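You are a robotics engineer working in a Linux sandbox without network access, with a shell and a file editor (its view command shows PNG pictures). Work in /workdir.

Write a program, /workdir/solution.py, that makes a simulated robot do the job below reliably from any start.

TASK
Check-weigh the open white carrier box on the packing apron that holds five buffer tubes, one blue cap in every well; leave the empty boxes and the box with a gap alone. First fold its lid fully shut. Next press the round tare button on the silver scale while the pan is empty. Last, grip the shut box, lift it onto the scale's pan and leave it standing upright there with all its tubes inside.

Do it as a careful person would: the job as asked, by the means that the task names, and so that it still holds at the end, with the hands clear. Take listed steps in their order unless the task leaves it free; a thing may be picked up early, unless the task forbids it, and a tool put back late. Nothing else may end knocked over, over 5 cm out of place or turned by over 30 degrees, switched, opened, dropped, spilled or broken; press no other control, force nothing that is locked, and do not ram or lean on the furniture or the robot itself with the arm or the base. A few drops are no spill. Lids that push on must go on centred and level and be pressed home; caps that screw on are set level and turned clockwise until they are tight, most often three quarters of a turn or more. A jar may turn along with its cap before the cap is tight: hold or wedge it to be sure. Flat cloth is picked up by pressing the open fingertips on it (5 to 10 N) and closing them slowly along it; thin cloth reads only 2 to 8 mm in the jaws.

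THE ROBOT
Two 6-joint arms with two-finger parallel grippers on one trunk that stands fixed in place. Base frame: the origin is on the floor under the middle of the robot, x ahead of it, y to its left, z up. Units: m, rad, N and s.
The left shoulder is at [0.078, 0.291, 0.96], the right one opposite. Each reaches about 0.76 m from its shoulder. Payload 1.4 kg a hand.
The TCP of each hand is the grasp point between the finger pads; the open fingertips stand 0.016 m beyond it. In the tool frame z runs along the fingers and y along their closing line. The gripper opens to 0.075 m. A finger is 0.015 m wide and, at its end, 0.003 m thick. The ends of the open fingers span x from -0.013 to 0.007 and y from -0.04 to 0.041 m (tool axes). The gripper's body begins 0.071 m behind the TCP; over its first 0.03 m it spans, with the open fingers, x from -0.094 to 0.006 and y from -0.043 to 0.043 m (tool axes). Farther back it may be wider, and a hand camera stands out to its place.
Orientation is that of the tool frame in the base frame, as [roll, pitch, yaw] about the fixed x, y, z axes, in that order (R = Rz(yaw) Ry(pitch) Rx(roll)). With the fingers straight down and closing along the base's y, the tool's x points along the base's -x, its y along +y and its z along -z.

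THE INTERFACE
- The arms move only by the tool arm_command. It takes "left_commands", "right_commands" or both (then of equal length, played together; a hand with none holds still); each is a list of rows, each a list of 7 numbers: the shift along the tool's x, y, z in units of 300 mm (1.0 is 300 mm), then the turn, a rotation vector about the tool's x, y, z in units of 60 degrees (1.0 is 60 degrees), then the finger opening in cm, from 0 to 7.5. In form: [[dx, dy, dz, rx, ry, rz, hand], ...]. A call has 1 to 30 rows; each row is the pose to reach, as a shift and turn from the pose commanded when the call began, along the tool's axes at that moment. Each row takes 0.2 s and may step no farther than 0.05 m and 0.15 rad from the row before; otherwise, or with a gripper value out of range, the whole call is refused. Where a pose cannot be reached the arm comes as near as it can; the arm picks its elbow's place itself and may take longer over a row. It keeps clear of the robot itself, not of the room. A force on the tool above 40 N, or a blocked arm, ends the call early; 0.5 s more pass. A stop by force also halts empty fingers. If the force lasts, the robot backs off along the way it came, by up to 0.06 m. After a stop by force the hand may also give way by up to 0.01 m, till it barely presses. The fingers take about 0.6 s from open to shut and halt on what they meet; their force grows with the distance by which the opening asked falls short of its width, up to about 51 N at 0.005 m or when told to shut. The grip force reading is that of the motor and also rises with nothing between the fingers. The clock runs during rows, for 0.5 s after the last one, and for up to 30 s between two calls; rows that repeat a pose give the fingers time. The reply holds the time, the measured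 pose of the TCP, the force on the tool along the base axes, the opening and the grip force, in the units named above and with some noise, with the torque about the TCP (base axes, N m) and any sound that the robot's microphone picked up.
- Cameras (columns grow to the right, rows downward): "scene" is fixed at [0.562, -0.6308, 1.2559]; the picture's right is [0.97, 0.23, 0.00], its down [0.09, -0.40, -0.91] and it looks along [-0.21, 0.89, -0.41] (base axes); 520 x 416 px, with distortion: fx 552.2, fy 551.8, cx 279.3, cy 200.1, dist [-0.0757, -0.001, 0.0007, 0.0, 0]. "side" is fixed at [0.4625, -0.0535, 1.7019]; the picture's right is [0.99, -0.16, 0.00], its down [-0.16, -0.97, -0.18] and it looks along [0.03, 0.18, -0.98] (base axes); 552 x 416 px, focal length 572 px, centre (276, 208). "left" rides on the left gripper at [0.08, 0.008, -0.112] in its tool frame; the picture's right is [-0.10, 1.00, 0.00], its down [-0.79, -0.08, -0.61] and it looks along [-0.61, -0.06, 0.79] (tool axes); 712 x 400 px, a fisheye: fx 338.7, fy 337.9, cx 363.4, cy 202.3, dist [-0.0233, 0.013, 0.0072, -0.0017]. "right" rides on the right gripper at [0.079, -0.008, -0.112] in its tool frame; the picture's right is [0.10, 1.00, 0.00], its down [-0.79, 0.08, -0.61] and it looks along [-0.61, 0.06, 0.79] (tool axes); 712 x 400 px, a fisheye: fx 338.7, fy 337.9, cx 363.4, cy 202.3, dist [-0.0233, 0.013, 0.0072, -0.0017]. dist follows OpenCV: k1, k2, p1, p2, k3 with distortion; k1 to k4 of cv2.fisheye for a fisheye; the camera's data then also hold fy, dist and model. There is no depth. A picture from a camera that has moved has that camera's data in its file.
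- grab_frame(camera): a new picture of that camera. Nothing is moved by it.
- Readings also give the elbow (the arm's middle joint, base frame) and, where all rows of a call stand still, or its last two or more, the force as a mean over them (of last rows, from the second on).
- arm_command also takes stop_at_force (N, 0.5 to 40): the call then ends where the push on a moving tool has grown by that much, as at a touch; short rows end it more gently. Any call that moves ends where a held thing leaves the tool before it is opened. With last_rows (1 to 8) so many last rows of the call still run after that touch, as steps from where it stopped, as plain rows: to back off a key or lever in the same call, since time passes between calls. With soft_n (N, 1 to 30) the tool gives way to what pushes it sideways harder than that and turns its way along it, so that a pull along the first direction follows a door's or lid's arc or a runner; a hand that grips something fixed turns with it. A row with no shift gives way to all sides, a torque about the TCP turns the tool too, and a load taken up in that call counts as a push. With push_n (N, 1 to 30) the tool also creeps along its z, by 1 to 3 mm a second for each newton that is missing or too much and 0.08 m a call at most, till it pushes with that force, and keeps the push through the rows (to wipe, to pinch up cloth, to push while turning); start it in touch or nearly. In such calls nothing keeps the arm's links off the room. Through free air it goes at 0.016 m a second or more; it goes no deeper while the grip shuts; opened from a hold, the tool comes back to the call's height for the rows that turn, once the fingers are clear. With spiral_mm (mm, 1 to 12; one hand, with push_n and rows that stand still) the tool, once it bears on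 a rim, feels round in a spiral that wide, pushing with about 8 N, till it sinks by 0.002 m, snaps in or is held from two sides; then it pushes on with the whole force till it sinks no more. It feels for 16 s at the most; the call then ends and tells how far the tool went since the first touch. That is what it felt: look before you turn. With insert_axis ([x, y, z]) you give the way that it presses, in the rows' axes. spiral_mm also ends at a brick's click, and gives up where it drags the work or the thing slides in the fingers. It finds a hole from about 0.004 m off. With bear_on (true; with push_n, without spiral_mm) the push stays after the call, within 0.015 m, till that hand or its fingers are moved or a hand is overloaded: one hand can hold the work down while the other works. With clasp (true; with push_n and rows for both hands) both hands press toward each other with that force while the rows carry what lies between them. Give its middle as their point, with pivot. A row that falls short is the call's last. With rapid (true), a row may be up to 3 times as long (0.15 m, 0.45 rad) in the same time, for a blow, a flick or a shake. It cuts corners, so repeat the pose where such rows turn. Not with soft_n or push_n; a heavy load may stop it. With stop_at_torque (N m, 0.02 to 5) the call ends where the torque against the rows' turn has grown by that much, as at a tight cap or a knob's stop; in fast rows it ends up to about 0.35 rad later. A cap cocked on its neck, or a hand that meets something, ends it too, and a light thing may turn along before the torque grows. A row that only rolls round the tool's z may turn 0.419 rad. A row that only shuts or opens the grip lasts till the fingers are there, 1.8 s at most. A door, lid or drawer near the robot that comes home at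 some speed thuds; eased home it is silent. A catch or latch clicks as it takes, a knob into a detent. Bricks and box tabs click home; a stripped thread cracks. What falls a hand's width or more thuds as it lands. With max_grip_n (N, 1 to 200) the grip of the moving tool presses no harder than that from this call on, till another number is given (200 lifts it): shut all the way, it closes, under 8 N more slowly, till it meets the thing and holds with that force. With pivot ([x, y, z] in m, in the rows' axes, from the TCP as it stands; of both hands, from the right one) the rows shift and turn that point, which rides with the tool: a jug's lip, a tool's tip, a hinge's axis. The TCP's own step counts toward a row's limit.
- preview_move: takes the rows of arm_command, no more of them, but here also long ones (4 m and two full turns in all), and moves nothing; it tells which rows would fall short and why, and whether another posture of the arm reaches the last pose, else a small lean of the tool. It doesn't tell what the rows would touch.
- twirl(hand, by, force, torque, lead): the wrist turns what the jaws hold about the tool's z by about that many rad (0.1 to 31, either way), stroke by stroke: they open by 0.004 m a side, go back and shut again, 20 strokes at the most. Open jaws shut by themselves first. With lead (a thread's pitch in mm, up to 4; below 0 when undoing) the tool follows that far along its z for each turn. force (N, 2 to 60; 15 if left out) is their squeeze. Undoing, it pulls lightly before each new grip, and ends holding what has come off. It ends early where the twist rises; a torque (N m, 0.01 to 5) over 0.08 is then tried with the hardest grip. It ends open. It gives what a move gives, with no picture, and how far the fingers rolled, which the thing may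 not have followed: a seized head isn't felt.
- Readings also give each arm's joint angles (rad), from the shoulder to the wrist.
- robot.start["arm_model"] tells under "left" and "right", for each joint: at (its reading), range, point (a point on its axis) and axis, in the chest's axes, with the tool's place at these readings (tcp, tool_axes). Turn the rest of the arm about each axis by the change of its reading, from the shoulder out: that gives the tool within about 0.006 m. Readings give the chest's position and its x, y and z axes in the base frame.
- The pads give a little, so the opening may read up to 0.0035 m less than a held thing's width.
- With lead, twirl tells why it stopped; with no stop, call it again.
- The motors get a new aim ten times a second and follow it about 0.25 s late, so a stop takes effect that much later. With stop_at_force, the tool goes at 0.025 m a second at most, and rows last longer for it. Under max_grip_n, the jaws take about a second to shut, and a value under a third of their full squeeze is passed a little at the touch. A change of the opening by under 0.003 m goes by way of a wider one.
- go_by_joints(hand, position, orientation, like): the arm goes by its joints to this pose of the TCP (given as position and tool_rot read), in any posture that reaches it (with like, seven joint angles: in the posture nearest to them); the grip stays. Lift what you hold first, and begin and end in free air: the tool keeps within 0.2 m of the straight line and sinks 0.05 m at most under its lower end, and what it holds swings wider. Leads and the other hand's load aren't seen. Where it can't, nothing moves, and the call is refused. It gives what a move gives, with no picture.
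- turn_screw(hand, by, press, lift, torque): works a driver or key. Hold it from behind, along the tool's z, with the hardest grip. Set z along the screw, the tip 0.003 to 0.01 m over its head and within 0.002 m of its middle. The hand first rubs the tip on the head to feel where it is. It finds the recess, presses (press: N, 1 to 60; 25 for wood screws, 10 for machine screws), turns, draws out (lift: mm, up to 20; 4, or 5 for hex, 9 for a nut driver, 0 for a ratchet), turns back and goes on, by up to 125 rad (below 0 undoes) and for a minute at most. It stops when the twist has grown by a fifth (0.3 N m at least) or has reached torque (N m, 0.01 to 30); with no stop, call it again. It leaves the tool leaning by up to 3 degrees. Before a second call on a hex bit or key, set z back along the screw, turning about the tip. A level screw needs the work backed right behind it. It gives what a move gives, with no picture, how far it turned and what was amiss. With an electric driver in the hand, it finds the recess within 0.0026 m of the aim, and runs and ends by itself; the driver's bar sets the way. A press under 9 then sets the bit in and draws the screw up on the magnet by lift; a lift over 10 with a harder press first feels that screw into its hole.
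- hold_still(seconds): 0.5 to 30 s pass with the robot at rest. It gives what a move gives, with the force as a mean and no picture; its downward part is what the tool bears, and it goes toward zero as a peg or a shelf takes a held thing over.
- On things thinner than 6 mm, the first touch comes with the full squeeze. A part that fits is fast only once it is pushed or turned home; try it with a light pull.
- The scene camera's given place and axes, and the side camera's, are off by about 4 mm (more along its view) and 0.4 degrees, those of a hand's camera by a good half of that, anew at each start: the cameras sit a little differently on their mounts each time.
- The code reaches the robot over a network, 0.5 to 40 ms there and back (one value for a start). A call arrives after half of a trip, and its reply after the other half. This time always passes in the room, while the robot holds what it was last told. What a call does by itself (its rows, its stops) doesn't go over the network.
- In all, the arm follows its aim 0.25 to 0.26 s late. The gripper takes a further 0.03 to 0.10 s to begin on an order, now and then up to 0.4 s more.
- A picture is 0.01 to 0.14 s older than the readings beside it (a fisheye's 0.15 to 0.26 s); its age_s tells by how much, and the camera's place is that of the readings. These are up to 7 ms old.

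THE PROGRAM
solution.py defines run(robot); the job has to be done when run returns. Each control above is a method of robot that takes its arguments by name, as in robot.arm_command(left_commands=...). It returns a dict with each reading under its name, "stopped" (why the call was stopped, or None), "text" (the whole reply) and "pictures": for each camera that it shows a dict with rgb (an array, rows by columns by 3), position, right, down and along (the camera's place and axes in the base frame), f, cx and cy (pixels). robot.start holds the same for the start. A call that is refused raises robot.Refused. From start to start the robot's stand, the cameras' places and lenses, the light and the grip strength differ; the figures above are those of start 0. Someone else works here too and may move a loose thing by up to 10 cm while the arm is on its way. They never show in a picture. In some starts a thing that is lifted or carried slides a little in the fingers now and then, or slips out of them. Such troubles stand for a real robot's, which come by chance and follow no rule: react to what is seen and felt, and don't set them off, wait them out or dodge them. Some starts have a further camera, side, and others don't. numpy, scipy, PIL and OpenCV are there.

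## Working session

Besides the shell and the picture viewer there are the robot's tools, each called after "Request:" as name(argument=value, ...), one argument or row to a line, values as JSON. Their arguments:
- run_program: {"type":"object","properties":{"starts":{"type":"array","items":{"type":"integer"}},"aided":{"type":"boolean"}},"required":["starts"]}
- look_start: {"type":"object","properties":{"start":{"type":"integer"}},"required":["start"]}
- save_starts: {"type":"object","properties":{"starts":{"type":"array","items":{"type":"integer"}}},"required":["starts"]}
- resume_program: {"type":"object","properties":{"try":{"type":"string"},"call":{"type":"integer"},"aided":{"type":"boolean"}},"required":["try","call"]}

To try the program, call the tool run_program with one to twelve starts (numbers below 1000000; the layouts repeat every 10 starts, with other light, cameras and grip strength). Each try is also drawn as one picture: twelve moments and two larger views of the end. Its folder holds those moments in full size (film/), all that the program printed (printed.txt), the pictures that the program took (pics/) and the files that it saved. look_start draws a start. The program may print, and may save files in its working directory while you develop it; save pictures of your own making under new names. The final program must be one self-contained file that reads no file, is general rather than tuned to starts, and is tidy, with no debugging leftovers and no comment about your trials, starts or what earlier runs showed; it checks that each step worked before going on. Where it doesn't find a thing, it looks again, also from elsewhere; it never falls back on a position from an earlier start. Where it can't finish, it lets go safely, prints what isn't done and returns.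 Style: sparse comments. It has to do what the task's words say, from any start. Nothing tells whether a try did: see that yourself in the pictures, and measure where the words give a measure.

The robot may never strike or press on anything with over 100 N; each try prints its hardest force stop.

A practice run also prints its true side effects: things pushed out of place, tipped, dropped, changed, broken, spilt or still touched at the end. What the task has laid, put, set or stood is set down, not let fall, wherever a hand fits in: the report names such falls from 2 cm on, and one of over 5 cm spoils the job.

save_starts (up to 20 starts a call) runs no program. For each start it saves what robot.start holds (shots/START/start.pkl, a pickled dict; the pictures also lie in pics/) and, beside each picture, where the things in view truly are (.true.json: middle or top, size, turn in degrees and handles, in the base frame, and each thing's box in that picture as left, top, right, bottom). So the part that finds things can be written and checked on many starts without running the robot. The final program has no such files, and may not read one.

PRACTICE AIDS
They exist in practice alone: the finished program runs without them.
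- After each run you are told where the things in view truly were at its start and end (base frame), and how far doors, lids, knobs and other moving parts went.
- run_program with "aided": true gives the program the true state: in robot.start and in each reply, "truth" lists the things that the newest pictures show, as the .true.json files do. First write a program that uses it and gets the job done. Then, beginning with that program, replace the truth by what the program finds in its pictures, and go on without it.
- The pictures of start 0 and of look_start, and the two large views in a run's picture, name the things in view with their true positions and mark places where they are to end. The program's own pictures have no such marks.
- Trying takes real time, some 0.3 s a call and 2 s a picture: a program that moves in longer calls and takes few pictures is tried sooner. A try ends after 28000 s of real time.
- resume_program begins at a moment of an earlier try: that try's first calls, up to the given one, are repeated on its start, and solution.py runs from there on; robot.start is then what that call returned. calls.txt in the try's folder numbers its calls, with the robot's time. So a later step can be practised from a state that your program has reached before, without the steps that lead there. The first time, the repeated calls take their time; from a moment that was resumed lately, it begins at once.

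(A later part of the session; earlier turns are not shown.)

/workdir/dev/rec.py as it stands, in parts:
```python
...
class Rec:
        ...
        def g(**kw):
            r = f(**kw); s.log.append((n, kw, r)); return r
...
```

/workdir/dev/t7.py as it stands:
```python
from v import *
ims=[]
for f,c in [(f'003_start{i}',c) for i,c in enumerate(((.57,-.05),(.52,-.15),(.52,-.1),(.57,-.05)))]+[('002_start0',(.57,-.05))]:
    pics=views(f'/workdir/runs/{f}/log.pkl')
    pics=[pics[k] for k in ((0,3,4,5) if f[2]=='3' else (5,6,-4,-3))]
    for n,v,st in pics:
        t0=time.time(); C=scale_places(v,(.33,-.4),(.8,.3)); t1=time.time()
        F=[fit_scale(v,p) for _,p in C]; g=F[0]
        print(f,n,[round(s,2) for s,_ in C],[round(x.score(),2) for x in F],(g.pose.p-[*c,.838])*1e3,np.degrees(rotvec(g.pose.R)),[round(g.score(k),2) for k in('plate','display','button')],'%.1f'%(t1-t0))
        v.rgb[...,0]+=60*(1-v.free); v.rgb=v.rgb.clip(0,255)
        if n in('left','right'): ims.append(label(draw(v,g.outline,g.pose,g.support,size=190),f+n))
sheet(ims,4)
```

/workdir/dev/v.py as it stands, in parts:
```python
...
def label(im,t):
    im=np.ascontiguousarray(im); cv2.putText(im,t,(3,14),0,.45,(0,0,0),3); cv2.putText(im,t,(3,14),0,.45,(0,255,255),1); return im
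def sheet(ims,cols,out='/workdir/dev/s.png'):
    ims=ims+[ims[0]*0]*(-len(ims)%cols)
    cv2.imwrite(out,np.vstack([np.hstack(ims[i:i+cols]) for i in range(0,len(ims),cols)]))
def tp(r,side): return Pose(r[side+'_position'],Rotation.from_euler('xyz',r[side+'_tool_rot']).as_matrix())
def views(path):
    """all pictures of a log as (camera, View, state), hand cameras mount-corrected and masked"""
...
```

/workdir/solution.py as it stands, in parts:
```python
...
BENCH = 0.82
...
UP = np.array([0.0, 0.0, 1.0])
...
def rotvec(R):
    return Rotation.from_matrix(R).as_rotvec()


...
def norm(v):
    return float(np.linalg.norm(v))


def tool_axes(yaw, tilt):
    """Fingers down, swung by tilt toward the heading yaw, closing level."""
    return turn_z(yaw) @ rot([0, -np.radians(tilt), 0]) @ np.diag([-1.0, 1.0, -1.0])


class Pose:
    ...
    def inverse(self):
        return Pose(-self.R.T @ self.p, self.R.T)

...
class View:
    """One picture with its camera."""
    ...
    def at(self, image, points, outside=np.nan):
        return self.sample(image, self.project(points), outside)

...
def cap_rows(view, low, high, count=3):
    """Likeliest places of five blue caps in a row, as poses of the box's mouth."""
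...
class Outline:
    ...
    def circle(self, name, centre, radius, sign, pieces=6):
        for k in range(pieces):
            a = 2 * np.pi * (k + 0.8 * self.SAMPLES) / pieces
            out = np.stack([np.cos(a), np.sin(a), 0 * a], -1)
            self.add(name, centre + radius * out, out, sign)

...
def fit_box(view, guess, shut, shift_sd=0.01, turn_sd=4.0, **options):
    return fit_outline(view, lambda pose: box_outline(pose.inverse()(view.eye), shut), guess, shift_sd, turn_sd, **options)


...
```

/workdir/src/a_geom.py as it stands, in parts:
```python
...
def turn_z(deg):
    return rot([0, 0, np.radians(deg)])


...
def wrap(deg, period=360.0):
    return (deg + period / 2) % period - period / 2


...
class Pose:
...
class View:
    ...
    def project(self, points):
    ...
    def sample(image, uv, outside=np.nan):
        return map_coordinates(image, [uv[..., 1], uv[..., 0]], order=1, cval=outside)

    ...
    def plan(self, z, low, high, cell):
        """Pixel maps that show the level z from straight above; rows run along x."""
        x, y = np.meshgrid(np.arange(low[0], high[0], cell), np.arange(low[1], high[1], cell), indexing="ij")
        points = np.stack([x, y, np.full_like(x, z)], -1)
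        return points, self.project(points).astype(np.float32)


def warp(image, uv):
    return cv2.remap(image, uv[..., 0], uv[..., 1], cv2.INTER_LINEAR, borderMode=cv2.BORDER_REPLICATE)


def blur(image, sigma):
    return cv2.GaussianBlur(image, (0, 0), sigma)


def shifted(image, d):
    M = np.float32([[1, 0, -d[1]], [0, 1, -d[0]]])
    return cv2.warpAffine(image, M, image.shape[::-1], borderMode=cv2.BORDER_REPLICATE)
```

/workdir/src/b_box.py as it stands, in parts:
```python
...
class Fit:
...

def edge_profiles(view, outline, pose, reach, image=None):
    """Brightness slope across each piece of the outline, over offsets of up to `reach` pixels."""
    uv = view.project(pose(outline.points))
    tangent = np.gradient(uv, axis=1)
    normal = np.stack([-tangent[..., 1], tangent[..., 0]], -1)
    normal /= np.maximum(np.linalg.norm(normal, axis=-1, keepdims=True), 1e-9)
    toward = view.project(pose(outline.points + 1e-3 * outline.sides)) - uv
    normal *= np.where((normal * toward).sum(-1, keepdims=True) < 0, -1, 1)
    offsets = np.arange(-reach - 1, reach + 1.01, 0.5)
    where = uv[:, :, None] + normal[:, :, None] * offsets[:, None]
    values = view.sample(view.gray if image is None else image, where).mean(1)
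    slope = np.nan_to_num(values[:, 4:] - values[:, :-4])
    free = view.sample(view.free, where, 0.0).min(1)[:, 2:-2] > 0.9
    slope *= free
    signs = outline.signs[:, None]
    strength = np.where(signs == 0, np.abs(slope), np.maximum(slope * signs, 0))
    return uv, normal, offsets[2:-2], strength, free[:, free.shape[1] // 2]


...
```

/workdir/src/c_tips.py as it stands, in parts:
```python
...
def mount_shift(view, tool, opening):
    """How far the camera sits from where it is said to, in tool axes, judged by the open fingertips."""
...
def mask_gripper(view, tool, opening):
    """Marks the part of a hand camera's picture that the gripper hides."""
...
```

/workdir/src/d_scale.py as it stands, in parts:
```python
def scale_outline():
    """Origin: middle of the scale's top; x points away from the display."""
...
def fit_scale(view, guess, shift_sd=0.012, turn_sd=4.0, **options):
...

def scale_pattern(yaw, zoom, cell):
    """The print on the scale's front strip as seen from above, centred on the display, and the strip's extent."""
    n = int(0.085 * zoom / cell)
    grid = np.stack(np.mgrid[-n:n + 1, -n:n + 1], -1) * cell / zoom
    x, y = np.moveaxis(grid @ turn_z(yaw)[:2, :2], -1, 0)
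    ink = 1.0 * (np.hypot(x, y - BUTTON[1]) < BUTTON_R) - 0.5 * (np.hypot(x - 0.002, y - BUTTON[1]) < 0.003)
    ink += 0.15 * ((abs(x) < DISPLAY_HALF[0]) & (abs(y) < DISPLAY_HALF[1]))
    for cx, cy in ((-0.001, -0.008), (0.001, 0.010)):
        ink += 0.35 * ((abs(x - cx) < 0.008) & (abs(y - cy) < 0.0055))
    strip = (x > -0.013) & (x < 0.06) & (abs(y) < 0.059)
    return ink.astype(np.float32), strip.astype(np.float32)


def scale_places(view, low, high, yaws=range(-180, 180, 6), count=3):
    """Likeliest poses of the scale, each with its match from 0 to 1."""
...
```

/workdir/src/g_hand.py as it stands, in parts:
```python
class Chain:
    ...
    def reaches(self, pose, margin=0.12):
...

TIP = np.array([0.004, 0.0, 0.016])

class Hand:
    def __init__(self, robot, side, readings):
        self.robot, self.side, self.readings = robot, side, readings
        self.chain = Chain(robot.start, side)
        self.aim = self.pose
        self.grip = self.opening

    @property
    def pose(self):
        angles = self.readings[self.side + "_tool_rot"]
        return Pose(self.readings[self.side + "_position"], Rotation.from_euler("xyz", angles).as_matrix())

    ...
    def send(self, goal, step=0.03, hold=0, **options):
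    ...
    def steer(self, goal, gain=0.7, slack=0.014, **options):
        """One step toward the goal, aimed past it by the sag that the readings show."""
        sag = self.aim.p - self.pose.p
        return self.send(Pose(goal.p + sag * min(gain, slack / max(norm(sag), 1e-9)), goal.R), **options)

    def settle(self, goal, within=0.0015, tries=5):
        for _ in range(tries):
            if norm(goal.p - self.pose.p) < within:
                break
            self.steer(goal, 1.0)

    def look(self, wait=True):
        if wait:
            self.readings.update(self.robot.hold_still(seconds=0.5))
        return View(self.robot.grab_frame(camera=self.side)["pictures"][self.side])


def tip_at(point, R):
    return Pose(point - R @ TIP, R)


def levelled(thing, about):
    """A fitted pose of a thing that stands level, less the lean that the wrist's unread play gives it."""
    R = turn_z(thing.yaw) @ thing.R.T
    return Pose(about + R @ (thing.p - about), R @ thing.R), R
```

View /workdir/dev/s.png

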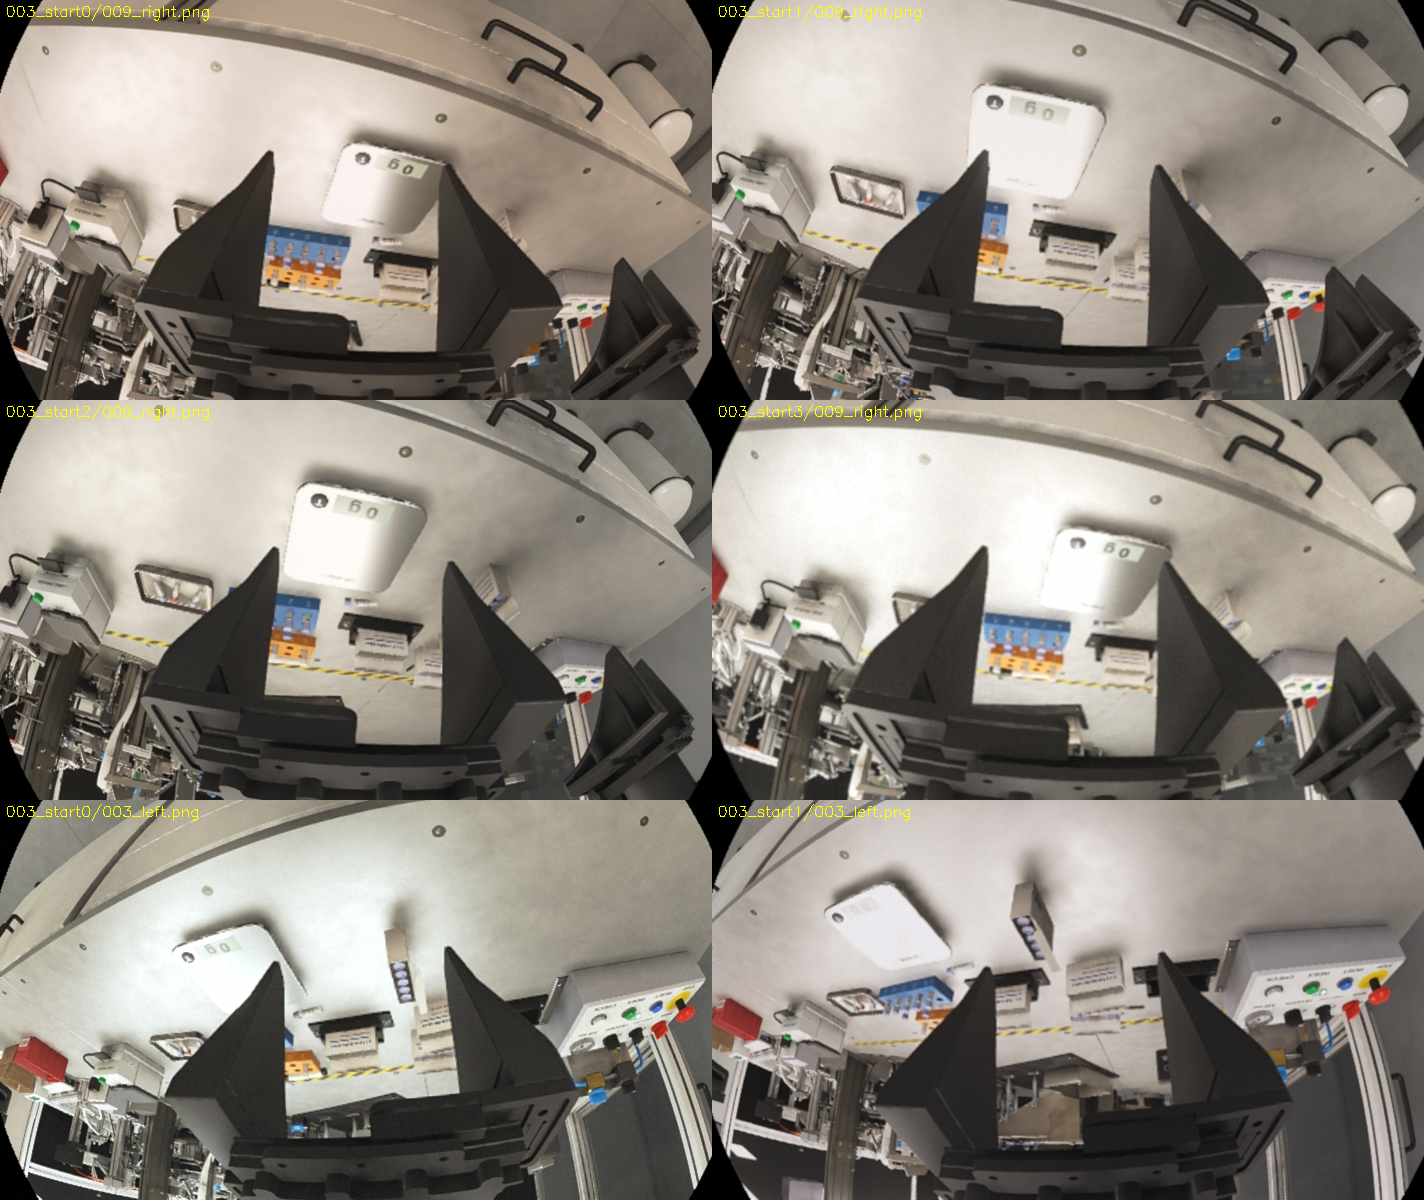

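```bash
cd /workdir; python - <<'E'
import re
s=open('src/d_scale.py').read()
s=s[:s.index('def scale_pattern')]
s+='''def dark_discs(view, low, high, count):
    """Likeliest places of the scale's dark button."""
    cell = 0.0015
    points, uv = view.plan(BENCH + SCALE_H + BUTTON[2], low, high, cell)
    gray = blur(warp(view.gray, uv), 1.0)
    seen = cv2.erode((view.sample(view.free, uv, 0.0) > 0.9).astype(np.uint8), np.ones((11, 11), np.uint8))

    def ring(radius):
        return np.array([shifted(gray, turn_z(a)[:2, 0] * radius / cell) for a in range(0, 360, 30)])

    contrast = np.sort(ring(1.4 * BUTTON_R), 0)[2] - np.sort(ring(0.65 * BUTTON_R), 0)[-2]
    contrast = blur(contrast, 1.0) * seen
    found = []
    for _ in range(count):
        i, j = np.unravel_index(contrast.argmax(), contrast.shape)
        if contrast[i, j] > 0.03:
            found.append(points[i, j])
        cv2.circle(contrast, (int(j), int(i)), int(0.015 / cell), 0.0, -1)
    return found


def find_scale(view, low, high):
    """The best fit of the scale with its button in the given area, or None."""
    outline, edges = scale_outline(), EdgeMap(view, 3)
    blank = np.stack(np.meshgrid(np.linspace(-0.03, 0.045, 5), np.linspace(-0.05, 0.05, 6), 0.0), -1).reshape(-1, 3)
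    guesses = []
    for button in dark_discs(view, low, high, 6):
        buttons = view.eye + (button - view.eye) * np.array([[0.88], [0.94], [1.0], [1.06], [1.13]])
        trials = []
        for yaw in range(-180, 180, 4):
            R = turn_z(yaw)
            origins = buttons - R @ BUTTON
            score = edges.along(outline, origins, R) - edges.clutter(origins[:, None] + blank @ R.T)
            trials.append((score.max(), Pose(origins[score.argmax()], R)))
        for _ in range(2):
            guesses.append(max(trials, key=lambda t: t[0]))
            trials = [t for t in trials if abs(wrap(t[1].yaw - guesses[-1][1].yaw)) > 15]
    guesses.sort(key=lambda t: -t[0])
    return max((fit_scale(view, pose) for _, pose in guesses[:4]), key=Fit.score, default=None)
'''
open('src/d_scale.py','w').write(s)
s=open('src/b_box.py').read()
s=s.replace('''def edge_profiles(''','''class EdgeMap:
    """Tells quickly where a picture has an edge of a given direction within `spread` pixels."""

    BINS = 12

    def __init__(self, view, spread):
        self.view = view
        gy, gx = np.gradient(blur(view.gray, 0.7))
        clear = cv2.erode(view.free, np.ones((3, 3), np.uint8))
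        near = cv2.getStructuringElement(cv2.MORPH_ELLIPSE, (2 * spread + 1, 2 * spread + 1))
        self.maps = []
        for a in np.arange(self.BINS) * np.pi / self.BINS:
            across, along = abs(gy * np.cos(a) - gx * np.sin(a)), abs(gx * np.cos(a) + gy * np.sin(a))
            edge = np.clip((across - 2 * along - 0.004) / 0.025, 0, 1).astype(np.float32) * clear
            self.maps.append(np.maximum(blur(cv2.dilate(blur(edge, 0.8), near), 1.0), 0.3 * (1 - view.free)))
        self.maps = np.array(self.maps)
        self.busy = blur(np.clip((np.hypot(gx, gy) - 0.012) / 0.03, 0, 1).astype(np.float32), 2.0) * clear

    def along(self, outline, origins, R):
        uv = self.view.project(origins[:, None, None] + outline.points[:, [0, -1]] @ R.T)
        d, (u, v) = uv[:, :, 1] - uv[:, :, 0], np.moveaxis(uv.mean(2).round().astype(int), -1, 0)
        k = np.round(np.arctan2(d[..., 1], d[..., 0]) * self.BINS / np.pi).astype(int) % self.BINS
        rows, cols = self.busy.shape
        inside = (u >= 0) & (u < cols) & (v >= 0) & (v < rows)
        return (self.maps[k, v % rows, u % cols] * inside).mean(1)

    def clutter(self, points):
        return self.view.at(self.busy, points, 0.5).mean(-1)


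def edge_profiles(''')
open('src/b_box.py','w').write(s)
s=open('dev/t7.py').read()
s=s.replace("C=scale_places(v,(.33,-.4),(.8,.3)); t1=time.time()","g=find_scale(v,(.33,-.4),(.8,.3)); t1=time.time()")
s=s.replace("        F=[fit_scale(v,p) for _,p in C]; g=F[0]\n","        if g is None: print(f,n,None); continue\n").replace("[round(s,2) for s,_ in C],[round(x.score(),2) for x in F]","round(g.score(),2)")
open('dev/t7.py','w').write(s)
E
cd dev; python t7.py
```

```text
003_start0 scene 0.29 [ 29.6 -76.8  45. ] [ -0.2   1.1 158.5] [0.33, 0.14, 0.47] 0.2
003_start0 side 0.29 [104.9 248.7   3.1] [ -1.7   4.2 177.8] [0.16, 0.42, 0.44] 0.2
003_start0 left 0.55 [ -0.8 -10.6  15.8] [-0.8 -4.1 -0.7] [0.53, 0.38, 0.92] 0.2
003_start0 right 0.67 [-0.1 -6.7  3.7] [-2.  -0.4 -1.2] [0.78, 0.56, 0.59] 0.2
003_start1 scene 0.35 [112.8 152.5 -43.7] [  -2.     7.8 -177.2] [0.34, 0.32, 0.47] 0.2
003_start1 side 0.81 [-1.5 -2.2  1.1] [1.3 0.5 0.6] [0.89, 0.59, 0.98] 0.2
003_start1 left 0.62 [-21.   11.6 -34.3] [ 2.1  3.5 -0.4] [0.8, 0.18, 0.94] 0.2
003_start1 right 0.69 [ 5.4 -3.6 -8.7] [ 0.9  0.1 -0.4] [0.67, 0.59, 0.93] 0.2
003_start2 scene 0.35 [331.2 -36.6  65.7] [-0.6 -3.7 32.1] [0.3, 0.37, 0.45] 0.2
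003_start2 side 0.43 [ 119.6  150.7 -104.7] [ -0.5   4.4 179.5] [0.27, 0.72, 0.33] 0.2
003_start2 left 0.81 [ 0.5  3.8 -3.6] [-0.3  1.3  0.9] [0.8, 0.77, 0.91] 0.2
003_start2 right 0.74 [ -2.1 -17.6 -11.6] [-2.1  2.  -0.8] [0.85, 0.5, 0.87] 0.2
003_start3 scene 0.76 [ -5.  -16.1  -5.6] [-2.3  1.6  1.4] [0.74, 0.95, 0.46] 0.2
003_start3 side 0.78 [-1.8  0.5 -1.2] [-1.8  0.5 -0.1] [0.91, 0.51, 0.9] 0.2
003_start3 left 0.64 [-2.3 -8.  23.1] [-0.1 -4.2  1.3] [0.61, 0.54, 0.9] 0.2
003_start3 right 0.55 [ -9.7  -4.2 -14.9] [-3.   1.4  2. ] [0.72, 0.28, 0.57] 0.2
002_start0 left 0.73 [ 7.8 -8.1 21.6] [-1.6 -3.7 -2.6] [0.75, 0.74, 0.66] 0.2
002_start0 left 0.45 [ 283.7 -251.8  -16.8] [ -1.8  -3.5 -92.9] [0.4, 0.4, 0.66] 0.2
002_start0 right 0.66 [ 1.1 -1.5 -3.2] [ 0.6 -0.1 -1.5] [0.67, 0.57, 0.8] 0.2
002_start0 right 0.71 [ 4.1 -0.8 -2.8] [ 1.1 -1.2 -1.4] [0.76, 0.53, 0.91] 0.2
```

```bash
cd /workdir; python - <<'E'
s=open('src/g_hand.py').read()
s=s.replace("TIP = np.array([0.004, 0.0, 0.016])","TIP = np.array([0.007, 0.0, 0.016])")
s=s.replace('''        self.grip = self.opening

''','''        self.grip = self.opening
        self.shifts = []

''')
s=s.replace('''        return View(self.robot.grab_frame(camera=self.side)["pictures"][self.side])
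''','''        view = View(self.robot.grab_frame(camera=self.side)["pictures"][self.side])
        if self.opening > 0.07 and len(self.shifts) < 5:
            shift = mount_shift(view, self.pose, self.opening)
            if shift is not None:
                self.shifts.append(shift)
        if self.shifts:
            view.eye += self.pose.R @ np.median(self.shifts, 0)
        mask_gripper(view, self.pose, self.opening)
        return view
''')
s=s.replace('''    def look(self''','''    def fitting(self, poses_for, options):
        """The first of the options with which the arm reaches all its poses."""
        return next((o for o in options if all(self.chain.reaches(p) for p in poses_for(o))), None)

    def look(self''')
s=s.replace("return Pose(about + R @ (thing.p - about), R @ thing.R), R","return Pose(about + R @ (thing.p - about), R @ thing.R), R")
open('src/g_hand.py','w').write(s)
E
cat > dev/rec.py <<'E'


import pickle, sys, io
class Rec:
    """dev only: records all calls"""
    def __init__(s, robot):
        s.r, s.start, s.log, s.Refused = robot, robot.start, [('start', {}, robot.start)], robot.Refused
        s.notes = []
    def __getattr__(s, n):
        f = getattr(s.r, n)
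        def g(**kw):
            r = f(**kw); s.log.append((n, kw, r)); return r
        return g
    def truth(s, name, near=None):
        for _, _, r in s.log[::-1]:
            c = [x for x in r.get('truth') or [] if x['name'] == name]
            if c: return c[0] if near is None else min(c, key=lambda x: norm(np.subtract(x['centre'], near)))
    def note(s, *a):
        s.notes.append('%3d ' % (len(s.log) - 1) + ' '.join(str(x) for x in a))
    def save(s):
        pickle.dump(s.log, open('log.pkl', 'wb')); open('notes.txt', 'w').write('\n'.join(s.notes) + '\n')
np.set_printoptions(precision=1, suppress=True, linewidth=170)
E
cat > dev/e5.py <<'E'

def run(robot):
    robot = Rec(robot)
    try: main(robot)
    finally: robot.save()

def main(robot):
    rd = dict(robot.start); L, Rt = Hand(robot, 'left', rd), Hand(robot, 'right', rd); note = robot.note
    def tb(tag):
        t, lid = robot.truth('carrier box'), robot.truth('box lid')
        if t: note('   ', tag, 'true lid', lid and lid['now'], 'box', np.array(t['centre']) * 1e3, t['yaw'], t['tilt'])
    for h in (L, Rt):
        if h.pose.p[2] < 1.0: h.send(Pose([*h.pose.p[:2], 1.02], h.aim.R))
    Rt.send(Pose([.30, -.20, 1.03], tool_axes(10, 15)))
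    L.send(Pose([.40, .14, 1.02], tool_axes(-10, 20)), hold=1)
    v = L.look(); C = cap_rows(v, (.4, -.1), (.75, .3)); f = fit_box(v, C[0][1], False, .015); tb('survey')
    box, Q = levelled(f.pose, L.pose.p); note('caps', [round(s, 2) for s, _ in C], round(f.score(), 2), box.p * 1e3, L.shifts)
    tilt = L.fitting(lambda t: [tip_at(box([.015, y, z]), tool_axes(box.yaw, t)) for y, z in ((.04, .05), (-.02, 0), (-.02, .05))], range(25, 56, 5))
    R = tool_axes(box.yaw, tilt); L.grip = 0
    L.send(tip_at(box([-.02, 0, .06]), R), hold=1)
    v = L.look(); C = cap_rows(v, box.p - .12, box.p + .12); f = fit_box(v, C[0][1], False); tb('close')
    box, Q = levelled(f.pose, L.tip); note('tilt', tilt, [round(s, 2) for s, _ in C], round(f.score(), 2), box.p * 1e3, np.degrees(rotvec(f.pose.R)))
    R = Q.T @ tool_axes(box.yaw, tilt)
    def refit(shut=False):
        nonlocal box, f
        v = L.look(); f = fit_box(v, f.pose, shut, .005, 2); b2, _ = levelled(f.pose, L.tip)
        note('refit', box.inverse()(b2.p) * 1e3, round(b2.yaw, 1), round(f.score(), 2), np.degrees(rotvec(f.pose.R))); box = b2
    def step(y, z, gain=.9):
        r = L.steer(tip_at(box([0, y, z]), R), gain); L.look(False)
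        note((y, z), box.inverse()(L.tip) * 1e3, 'F', L.force, r.get('heard', '')); tb('')
    L.send(tip_at(box([-.012, .04, .045]), R)); L.settle(tip_at(box([-.012, .04, .045]), R), .003)
    for z in (.03, .02): L.steer(tip_at(box([0, .04, z]), R))
    refit(); L.settle(tip_at(box([0, .034, .012]), R))
    for y in (.030, .026, .022, .018, .015): step(y, .012)
    refit()
    for y, z in ((.011, .012), (.007, .012), (.003, .011), (0, .009), (-.002, .007), (-.003, .004), (-.004, .001), (-.004, -.002), (-.004, -.005)): step(y, z)
    L.send(Pose(L.aim.p + .03 * UP, R), step=.01); L.look(); tb('lifted')
    L.grip = .075; L.send(tip_at(box([-.03, 0, .05]), R), hold=2); refit(True); tb('shut')
    Lpark = Pose([.42, .2, 1.02], tool_axes(-10, 25)); L.send(Lpark)
    # tare
    Rt.send(Pose([.36, -.14, 1.02], tool_axes(10, 15)), hold=1)
    g = find_scale(Rt.look(), (.35, -.35), (.7, .1)); sc, Q = levelled(g.pose, Rt.pose.p); note('scale', round(g.score(), 2), sc.p * 1e3, sc.yaw, robot.truth('check scale'))
    tilt = Rt.fitting(lambda t: [tip_at(sc(BUTTON + [.015, .01, z]), tool_axes(20, t)) for z in (0, .07)], range(10, 56, 5))
    R = tool_axes(20, tilt); Rt.grip = 0
    for z in (.06, .025, .012):
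        G = tip_at(sc(BUTTON + z * UP), R); Rt.steer(G); Rt.settle(G, .003, 2); v = Rt.look()
        g = fit_scale(v, g.pose if z < .05 else find_scale(v, sc.p - .15, sc.p + .1).pose); s2, Q = levelled(g.pose, Rt.tip)
        note('scale', z, tilt, round(g.score(), 2), (s2(BUTTON) - sc(BUTTON)) * 1e3, np.degrees(rotvec(g.pose.R))); sc = s2
    for z in (.008, .004, .001, -.002, -.005, -.008, -.011):
        r = Rt.steer(tip_at(sc(BUTTON + z * UP), R), .9) if z > 0 else Rt.send(Pose(Rt.aim.p - .003 * UP, R))
        Rt.look(False); t = robot.truth('check scale tare button')
        note(z, (sc.inverse()(Rt.tip) - BUTTON) * 1e3, (Rt.aim.p - Rt.pose.p) * 1e3, 'F', Rt.force, r.get('heard', ''), t and t['now'])
    r = Rt.send(Pose(Rt.aim.p + .04 * UP, R)); note(r.get('heard', '')); Rt.look()
    Rt.grip = .075; Rt.send(Pose([sc.p[0] - .17, sc.p[1] - .12, .98], tool_axes(35, 15)), hold=1); Rt.look()
    # grip
    L.send(Pose([sc.p[0] - .16, sc.p[1] + .13, 1.0], tool_axes(-35, 25)), hold=1)
    g = find_scale(L.look(), sc.p - .2, sc.p + .1); sl, Q = levelled(g.pose, L.pose.p); note('scaleL', round(g.score(), 2), sl.p * 1e3, sl.yaw, np.degrees(rotvec(g.pose.R)))
    pan = sl(PAN); pan[2] = BENCH + SCALE_H
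    tilt, yaw = L.fitting(lambda o: [Pose(box([.01, 0, z]), tool_axes(box.yaw, o[0])) for z in (-.018, .03)] + [Pose(pan + [.008, -.008, z], tool_axes(o[1], o[0])) for z in (.033, .08)],
                          [(t, y) for t in range(30, 56, 3) for y in (-55, -45, -35)])
    R = tool_axes(box.yaw, tilt); note('grip', tilt, yaw)
    for x, z in ((-.04, .05), (-.02, .02), (-.008, -.003), (0, -.018)):
        G = Pose(box([x, 0, z]), R); L.steer(G); L.settle(G, .002, 3); refit(True); tb('')
        R = levelled(f.pose, L.tip)[1].T @ tool_axes(box.yaw, tilt)
    L.grip = .035; L.settle(Pose(box([0, 0, -.018]), R), .001, 2); L.send(L.aim)
    L.grip = 0; r = L.send(L.aim, hold=5, max_grip_n=14); note('open', L.opening, rd['left_finger_force']); refit(True); tb('held')
    held = L.pose.inverse() * f.pose
    L.send(Pose(L.aim.p + .038 * UP, R), step=.012); f.pose = L.pose * held; refit(True); tb('up'); note('open', L.opening, rd['left_finger_force'])
    R = turn_z(yaw - box.yaw) @ R
    G = Pose(pan + (.033 + .02) * UP, R); mid = Pose((G.p + L.aim.p) / 2, turn_z((box.yaw - yaw) / 2) @ R)
    L.send(mid, step=.015); L.look(); Rt.look(); tb('mid')
    L.send(G, step=.015); L.settle(G, .002, 3); L.look(); Rt.look(); tb('over'); note('open', L.opening, rd['left_finger_force'])
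    for k in range(9):
        r = L.send(Pose(L.aim.p - .004 * UP, R)); L.look(False); Rt.look(False)
        note('down', (L.pose.p - pan) * 1e3, (L.aim.p - L.pose.p) * 1e3, 'F', L.force, r.get('heard', '')); tb('')
    L.grip = .06; L.send(L.aim, hold=3); L.look(); tb('free')
    L.send(Pose(L.aim.p + .05 * UP - .04 * turn_z(yaw)[:, 0], R), step=.015); L.look(); Rt.look(); tb('end')
    robot.grab_frame(camera='scene')
E
cat > dev/build.sh <<'E'
#!/bin/sh
cd /workdir; cat src/[a-g]_*.py dev/rec.py dev/$1.py > solution.py; python -m py_compile solution.py
E
chmod +x dev/build.sh; dev/build.sh e5
```

```text
(no output)
```

Request:
run_program(
  starts=[0,1],
  aided=true,
)

```text
start 0: the program ran to its end; ended at 108 s after 174 calls; force stops 0; side effects: scale was pushed out of place; box is still touched; packed box is still touched; packed box does not stay where it was left; packed box does not stay where it was left; packed box does not stay where it was left; picture: runs/006_start0/film.png
truly, at the start (base frame, m): box lid middle [0.6, 0.167, 0.883], turned to 120.0 degrees (shut 0.0, open 115.0); check scale tare button middle [0.512, -0.095, 0.839], slid to -0.0 (shut 0.0, open 0.002); carrier box middle [0.6, 0.15, 0.845], turned 0.0 degrees; check scale pan top [0.588, -0.05, 0.838], turned -90.0 degrees; packed small tube middle [0.57, 0.15, 0.845], turned 0.0 degrees; packed small tube middle [0.585, 0.15, 0.845], turned 37.0 degrees; packed small tube middle [0.6, 0.15, 0.845], turned 74.0 degrees; packed small tube middle [0.615, 0.15, 0.845], turned 111.0 degrees; check scale middle [0.57, -0.05, 0.829], turned -90.0 degrees; packed small tube middle [0.63, 0.15, 0.845], turned 148.0 degrees; top drawer middle [0.542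, 0.19, 0.655], slid to 0.0 (shut 0.0, open 0.34)
truly, at the end (base frame, m): box lid middle [0.46, -0.085, 0.931], turned to 118.2 degrees (shut 0.0, open 115.0); check scale tare button middle [0.531, -0.248, 0.839], slid to -0.0 (shut 0.0, open 0.002); carrier box middle [0.447, -0.093, 0.893], turned -41.0 degrees; check scale pan top [0.575, -0.171, 0.838], turned -61.0 degrees; packed small tube middle [0.447, -0.094, 0.894], turned 34.0 degrees; packed small tube middle [0.459, -0.105, 0.891], turned 64.0 degrees; packed small tube middle [0.435, -0.084, 0.895], turned -5.0 degrees; packed small tube middle [0.47, -0.114, 0.889], turned 98.0 degrees; packed small tube middle [0.424, -0.074, 0.896], turned -45.0 degrees; check scale middle [0.559, -0.18, 0.829], turned -61.0 degrees; loose small tube middle [0.69, -0.002, 0.826], turned 1.0 degrees; racked small tube middle [0.719, -0.074, 0.846], turned -147.0 degrees; racked small tube middle [0.721, -0.1, 0.846], turned -124.0 degrees; racked small tube middle [0.722, -0.126, 0.846], turned -101.0 degrees; racked small tube middle [0.723, -0.152, 0.846], turned -78.0 degrees; tube rack middle [0.735, -0.125, 0.831], turned -87.0 degrees
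truly, parts that move: box lid turns from 0 (shut) to 115 (open) degrees: 120 at the start, 114.7 to 143.8 on the way, 118.2 at the end; check scale tare button slides from 0 (shut) to 2 (open) mm: -0 at the start, -0 to 2 on the way, -0 at the end; top drawer slides from 0 (shut) to 340 (open) mm: 0 at the start, 0 to 0 on the way, 0 at the end; box lid turns from 0 (shut) to 115 (open) degrees: 120 at the start, 120 to 120 on the way, 120 at the end; box lid turns from 0 (shut) to 115 (open) degrees: 120 at the start, 120 to 120 on the way, 120 at the end; box lid turns from 0 (shut) to 115 (open) degrees: 120 at the start, 120 to 120 on the way, 120 at the end; box lid turns from 0 (shut) to 115 (open) degrees: 127.4 at the start, 127.4 to 127.4 on the way, 127.4 at the end; box lid turns from 0 (shut) to 115 (open) degrees: 130.4 at the start, 130.4 to 130.4 on the way, 130.4 at the end

start 1: the program ran to its end; ended at 110 s after 173 calls; force stops 0; side effects: none; picture: runs/006_start1/film.png
truly, at the start (base frame, m): box lid middle [0.55, 0.067, 0.883], turned to 120.0 degrees (shut 0.0, open 115.0); check scale tare button middle [0.462, -0.195, 0.839], slid to -0.0 (shut 0.0, open 0.002); carrier box middle [0.55, 0.05, 0.845], turned 0.0 degrees; check scale pan top [0.538, -0.15, 0.838], turned -90.0 degrees; check scale middle [0.52, -0.15, 0.829], turned -90.0 degrees; packed small tube middle [0.52, 0.05, 0.845], turned 0.0 degrees; packed small tube middle [0.535, 0.05, 0.845], turned 37.0 degrees; packed small tube middle [0.55, 0.05, 0.845], turned 74.0 degrees; packed small tube middle [0.565, 0.05, 0.845], turned 111.0 degrees; packed small tube middle [0.58, 0.05, 0.845], turned 148.0 degrees; loose small tube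 middle [0.64, -0.102, 0.826], turned 1.0 degrees
truly, at the end (base frame, m): box lid middle [0.498, -0.129, 0.897], turned to 145.0 degrees (shut 0.0, open 115.0); check scale tare button middle [0.462, -0.195, 0.839], slid to -0.0 (shut 0.0, open 0.002); carrier box middle [0.482, -0.143, 0.863], turned -49.0 degrees; check scale pan top [0.538, -0.15, 0.838], turned -90.0 degrees; packed small tube middle [0.482, -0.142, 0.863], turned 25.0 degrees; packed small tube middle [0.49, -0.154, 0.863], turned 56.0 degrees; packed small tube middle [0.471, -0.131, 0.863], turned -5.0 degrees; packed small tube middle [0.461, -0.12, 0.863], turned -52.0 degrees; packed small tube middle [0.501, -0.167, 0.863], turned 82.0 degrees; check scale middle [0.52, -0.15, 0.829], turned -90.0 degrees; loose small tube middle [0.64, -0.102, 0.826], turned 1.0 degrees; racked small tube middle [0.669, -0.174, 0.846], turned -147.0 degrees; racked small tube middle [0.671, -0.2, 0.846], turned -124.0 degrees; racked small tube middle [0.672, -0.226, 0.846], turned -101.0 degrees; carrier box middle [0.7, -0.05, 0.851], turned -90.0 degrees; racked small tube middle [0.697, -0.198, 0.846], turned -9.0 degrees
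truly, parts that move: box lid turns from 0 (shut) to 115 (open) degrees: 120 at the start, 120 to 146.7 on the way, 145 at the end; check scale tare button slides from 0 (shut) to 2 (open) mm: -0 at the start, -0 to 2 on the way, -0 at the end; box lid turns from 0 (shut) to 115 (open) degrees: 120 at the start, 120 to 120 on the way, 120 at the end; box lid turns from 0 (shut) to 115 (open) degrees: 120 at the start, 120 to 120 on the way, 120 at the end; top drawer slides from 0 (shut) to 340 (open) mm: 0 at the start, 0 to 0 on the way, 0 at the end; check button slides from 0 (shut) to 4 (open) mm: -0 at the start, -0 to -0 on the way, -0 at the end; box lid turns from 0 (shut) to 115 (open) degrees: 120 at the start, 120 to 120 on the way, 120 at the end; box lid turns from 0 (shut) to 115 (open) degrees: 139.8 at the start, 139.8 to 139.8 on the way, 139.8 at the end
```

```bash
cd /workdir; cat runs/006_start1/notes.txt | cut -c1-200; head -12 runs/006_start0/notes.txt | cut -c1-200
```

```text
  4     survey true lid 120.0 box [550.  50. 845.] 0.0 0
  4 caps [0.09, 0.07, 0.03] 0.72 [553.5  50.1 857.9] [array([ 0., -0.,  0.])]
  7     close true lid 120.0 box [550.  50. 845.] 0.0 0
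  7 tilt 35 [0.15, 0.03, 0.03] 0.84 [558.2  56.6 855. ] [ 2.6  3.1 -1.6]
 13 refit [-4.2 -0.1  3.8] -1.7 0.7 [ 3.1  4.5 -1.8]
 20 (0.03, 0.012) [ 2.  30.7 18.5] F [ 0.8 -0.4 -1.2] 
 20      true lid 120.0 box [550.  50. 845.] 0.0 0
 22 (0.026, 0.012) [-0.  25.6 17.8] F [-2.8  0.7  0.6] 
 22      true lid 120.0 box [550.  50. 845.] 0.0 0
 24 (0.022, 0.012) [-0.  22.  11.7] F [-3.8  2.1  0.4] 
 24      true lid 139.8 box [550.  42. 845.] 0.0 0
 26 (0.018, 0.012) [ 0.4 18.7 10.6] F [-6.9  3.4 -0.3] 
 26      true lid 144.7 box [550.  37. 845.] 1.0 0
 28 (0.015, 0.012) [ 1.  13.6 13.3] F [-6.4  4.1 -1.3] 
 28      true lid 142.9 box [550.  34. 846.] 0.0 2
 30 refit [-1.2 -3.1 -0.2] -1.5 0.19 [ 3.2  3.1 -1.6]
 32 (0.011, 0.012) [-0.4 10.5 11.7] F [-6.6  4.1 -0.9] 
 32      true lid 143.9 box [548.  26. 845.] 1.0 0
 34 (0.007, 0.012) [ 0.4  7.6 13.1] F [-6.2  3.   0. ] 
 34      true lid 143.4 box [548.  23. 845.] 0.0 0
 36 (0.003, 0.011) [ 0.3  2.3 11.7] F [-6.7  4.9 -1.5] 
 36      true lid 147.6 box [547.  17. 846.] 0.0 0
 38 (0, 0.009) [-0.   0.9 11. ] F [-5.5  4.1  0.4] 
 38      true lid 150.0 box [547.  15. 845.] 0.0 0
 40 (-0.002, 0.007) [-1.6 -1.5  5.6] F [-5.6  2.2 -0.4] 
 40      true lid 150.0 box [547.  12. 845.] 0.0 0
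 42 (-0.003, 0.004) [ 0.5 -3.4  4.6] F [-6.5  4.  -0.4] 
 42      true lid 150.0 box [547.  10. 845.] -1.0 0
 44 (-0.004, 0.001) [ 1.8 -4.4  4.9] F [ 0.3 -0.1  1. ] 
 44      true lid 150.0 box [548.   9. 845.] -2.0 0
 46 (-0.004, -0.002) [ 0.2 -4.3 -1.9] F [-2.8  3.   0.5] 
 46      true lid 150.0 box [548.   7. 845.] -1.0 0
 48 (-0.004, -0.005) [-0.1 -4.6 -4.3] F [ 3.3 -1.3  2.3] 
 48      true lid 150.0 box [548.   6. 845.] -1.0 0
 51     lifted true lid 150.0 box [548.   6. 845.] -1.0 0
 54 refit [ 1.8 -3.5  0.8] -1.7 0.03 [ 3.2  3.1 -1.8]
 54     shut true lid 146.7 box [547.  -7. 845.] 2.0 0
 58 scale 0.72 [ 522.3 -152.8  838.7] 0.5456304392946764 {'name': 'check scale', 'centre': [0.52, -0.15, 0.829], 'size': [0.14, 0.155, 0.018], 'yaw': -90.0, 'tilt': 0, 'foot_top_z': [0.82, 0.838]}
 62 scale 0.06 10 0.7 [ 0.3  0.3 -7. ] [ 1.9  0.9 -0.1]
 66 scale 0.025 10 0.67 [-0.9  2.2  2. ] [ 0.8  0.8 -0.2]
 70 scale 0.012 10 0.65 [-0.9  2.4  0.8] [0.5 0.8 0.1]
 72 0.008 [0.9 1.1 9.1] [-3.2  0.  -5.9] F [0.3 0.  1.7]  -0.0
 74 0.004 [-1.   0.5  3.3] [-1.7 -0.5 -4.6] F [-3.5 -0.8  2.2]  -0.0
 76 0.001 [-1.  -0.4  2. ] [-0.4 -0.1 -5.2] F [-2.8 -0.8  2. ]  0.0004
 78 -0.002 [-1.  -0.5  1.6] [-0.4  0.  -7.8] F [-2.3 -1.2  2.1]  0.0007
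 80 -0.005 [-0.8 -0.4  0.5] [-0.6 -0.1 -9.7] F [-0.6 -0.2  3.6] click 0.0017
 82 -0.008 [-0.8 -0.4 -0. ] [ -0.6  -0.1 -12.2] F [-0.3 -0.7  4.8]  0.002
 84 -0.011 [-1.   0.1 -0.4] [ -0.4  -0.6 -14.8] F [ 1.3 -0.1  7.5]  0.002
 85 
 93 scaleL 0.71 [ 524.9 -142.3  831.4] -1.8116539663678795 [ 4.1  3.4 -1.9]
 93 grip 51 -55
 97 refit [ 4.4  0.6 -0.7] -1.2 0.25 [ 3.5  1.5 -1.3]
 97      true lid 146.7 box [547.  -7. 845.] 2.0 0
103 refit [-0.6  0.1  0.7] -0.8 0.3 [ 3.6  3.2 -0.9]
103      true lid 146.7 box [547.  -7. 845.] 2.0 0
109 refit [ 1.4 -2.1 -2.1] -3.9 0.41 [-0.2  3.7 -3.9]
109      true lid 149.3 box [553.  -6. 846.] 1.0 2
115 refit [-1.2  1.4 -0.9] -0.7 0.37 [ 1.   4.2 -0.7]
115      true lid 149.7 box [557.  -8. 845.] -1.0 0
119 open 0.009 16.3
121 refit [-0.2 -2.4 -2. ] -4.7 0.28 [ 0.8  6.8 -4.7]
121     held true lid 108.1 box [559.   9. 847.] -1.0 8
124 refit [-3.   4.7 39.4] -4.5 0.36 [ 5.2 11.7 -5. ]
124     up true lid 120.5 box [557.  23. 877.] 1.0 12
124 open 0.009 17.1
129     mid true lid 121.3 box [540. -59. 872.] -23.0 14
137     over true lid 123.9 box [ 522. -144.  869.] -49.0 17
137 open 0.009 16.1
140 down [ 6.8 -5.2 67.6] [-5.   0.6 -5.5] F [ 0.3  0.1 -0.8] 
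140      true lid 123.5 box [ 520. -142.  869.] -49.0 17
143 down [ 4.4 -3.7 71.9] [ -2.6  -0.9 -13.8] F [-9.9 10.9  0.6] 
143      true lid 124.6 box [ 520. -141.  869.] -49.0 18
146 down [ 2.4 -1.6 64.1] [ -0.6  -3.  -10. ] F [-8.2  7.8  1. ] 
146      true lid 125.1 box [ 522. -143.  869.] -49.0 18
149 down [ 0.4  0.  52.4] [ 1.4 -4.6 -2.3] F [-5.2  4.  -0.6] 
149      true lid 125.1 box [ 525. -146.  869.] -49.0 18
152 down [ 1.1 -0.5 51.7] [ 0.7 -4.1 -5.6] F [-10.    9.1  -0.1] 
152      true lid 125.0 box [ 526. -147.  869.] -49.0 18
155 down [ 2.5 -0.7 50.4] [-0.7 -3.9 -8.3] F [-11.    8.7   0.8] 
155      true lid 124.3 box [ 527. -149.  868.] -49.0 17
158 down [ 2.8 -2.2 50.7] [ -1.   -2.4 -12.6] F [ 3.9 -2.6  2.8] 
158      true lid 123.9 box [ 528. -150.  868.] -49.0 17
161 down [ 3.4 -2.4 49.7] [ -1.6  -2.2 -15.6] F [-3.1  2.5  2.1] 
161      true lid 123.4 box [ 529. -151.  868.] -49.0 16
164 down [ 4.9 -3.3 48.6] [ -3.1  -1.3 -18.5] F [-3.4  2.8  3.5] 
164      true lid 122.5 box [ 531. -153.  867.] -49.0 15
167     free true lid 143.4 box [ 519. -165.  865.] -49.0 33
172     end true lid 145.0 box [ 482. -143.  863.] -49.0 0
  4     survey true lid 120.0 box [600. 150. 845.] 0.0 0
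  4 caps [0.14, 0.05, 0.03] 0.83 [609.6 136.8 864.7] [array([-0.,  0., -0.])]
  7     close true lid 120.0 box [600. 150. 845.] 0.0 0
  7 tilt 35 [0.16, 0.04, 0.03] 0.8 [606.1 147.4 873.6] [-0.3 -3.5 -1.8]
 14 refit [-2.7  1.3  2.2] -2.0 0.68 [ 0.3 -2.7 -2. ]
 21 (0.03, 0.012) [ 1.3 31.  15.9] F [-6.4  2.2 -0.7] 
 21      true lid 120.0 box [600. 150. 845.] 0.0 0
 23 (0.026, 0.012) [ 0.5 25.2 15.8] F [-0.9  0.1  0.4] 
 23      true lid 120.0 box [600. 150. 845.] 0.0 0
 25 (0.022, 0.012) [ 0.1 22.6 11.9] F [-1.   0.3  1.8] 
 25      true lid 127.4 box [600. 147. 845.] 0.0 0
 27 (0.018, 0.012) [-0.9 18.3 11.5] F [-8.5  3.1 -0.3] 
```

```bash
cd /workdir/dev; cat > crop.py <<'E'
from v import *
# crop.py run calls... : crops about the fingertip
run=sys.argv[1]; size=int(sys.argv[2]); k=int(sys.argv[3]); cols=int(sys.argv[4]); calls=[int(a) for a in sys.argv[5:]]
ims=[]
for n,v,st in views(f'/workdir/runs/{run}/log.pkl'):
    if st['call'] in calls and n in('left','right'):
        c=v.project(tp(st,n)([.007,0,.016])); o=np.round(c-size/2).astype(int)
        M=np.float32([[k,0,-k*o[0]],[0,k,-k*o[1]]])
        ims.append(label(cv2.warpAffine(v.rgb[...,::-1].astype(np.uint8),M,(size*k,size*k),flags=cv2.INTER_CUBIC),f"{st['call']}{n}"))
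sheet(ims,cols)
E
python crop.py 006_start1 180 2 4 7 13 20 22 24 26 28 34
```

```text
(no output)
```

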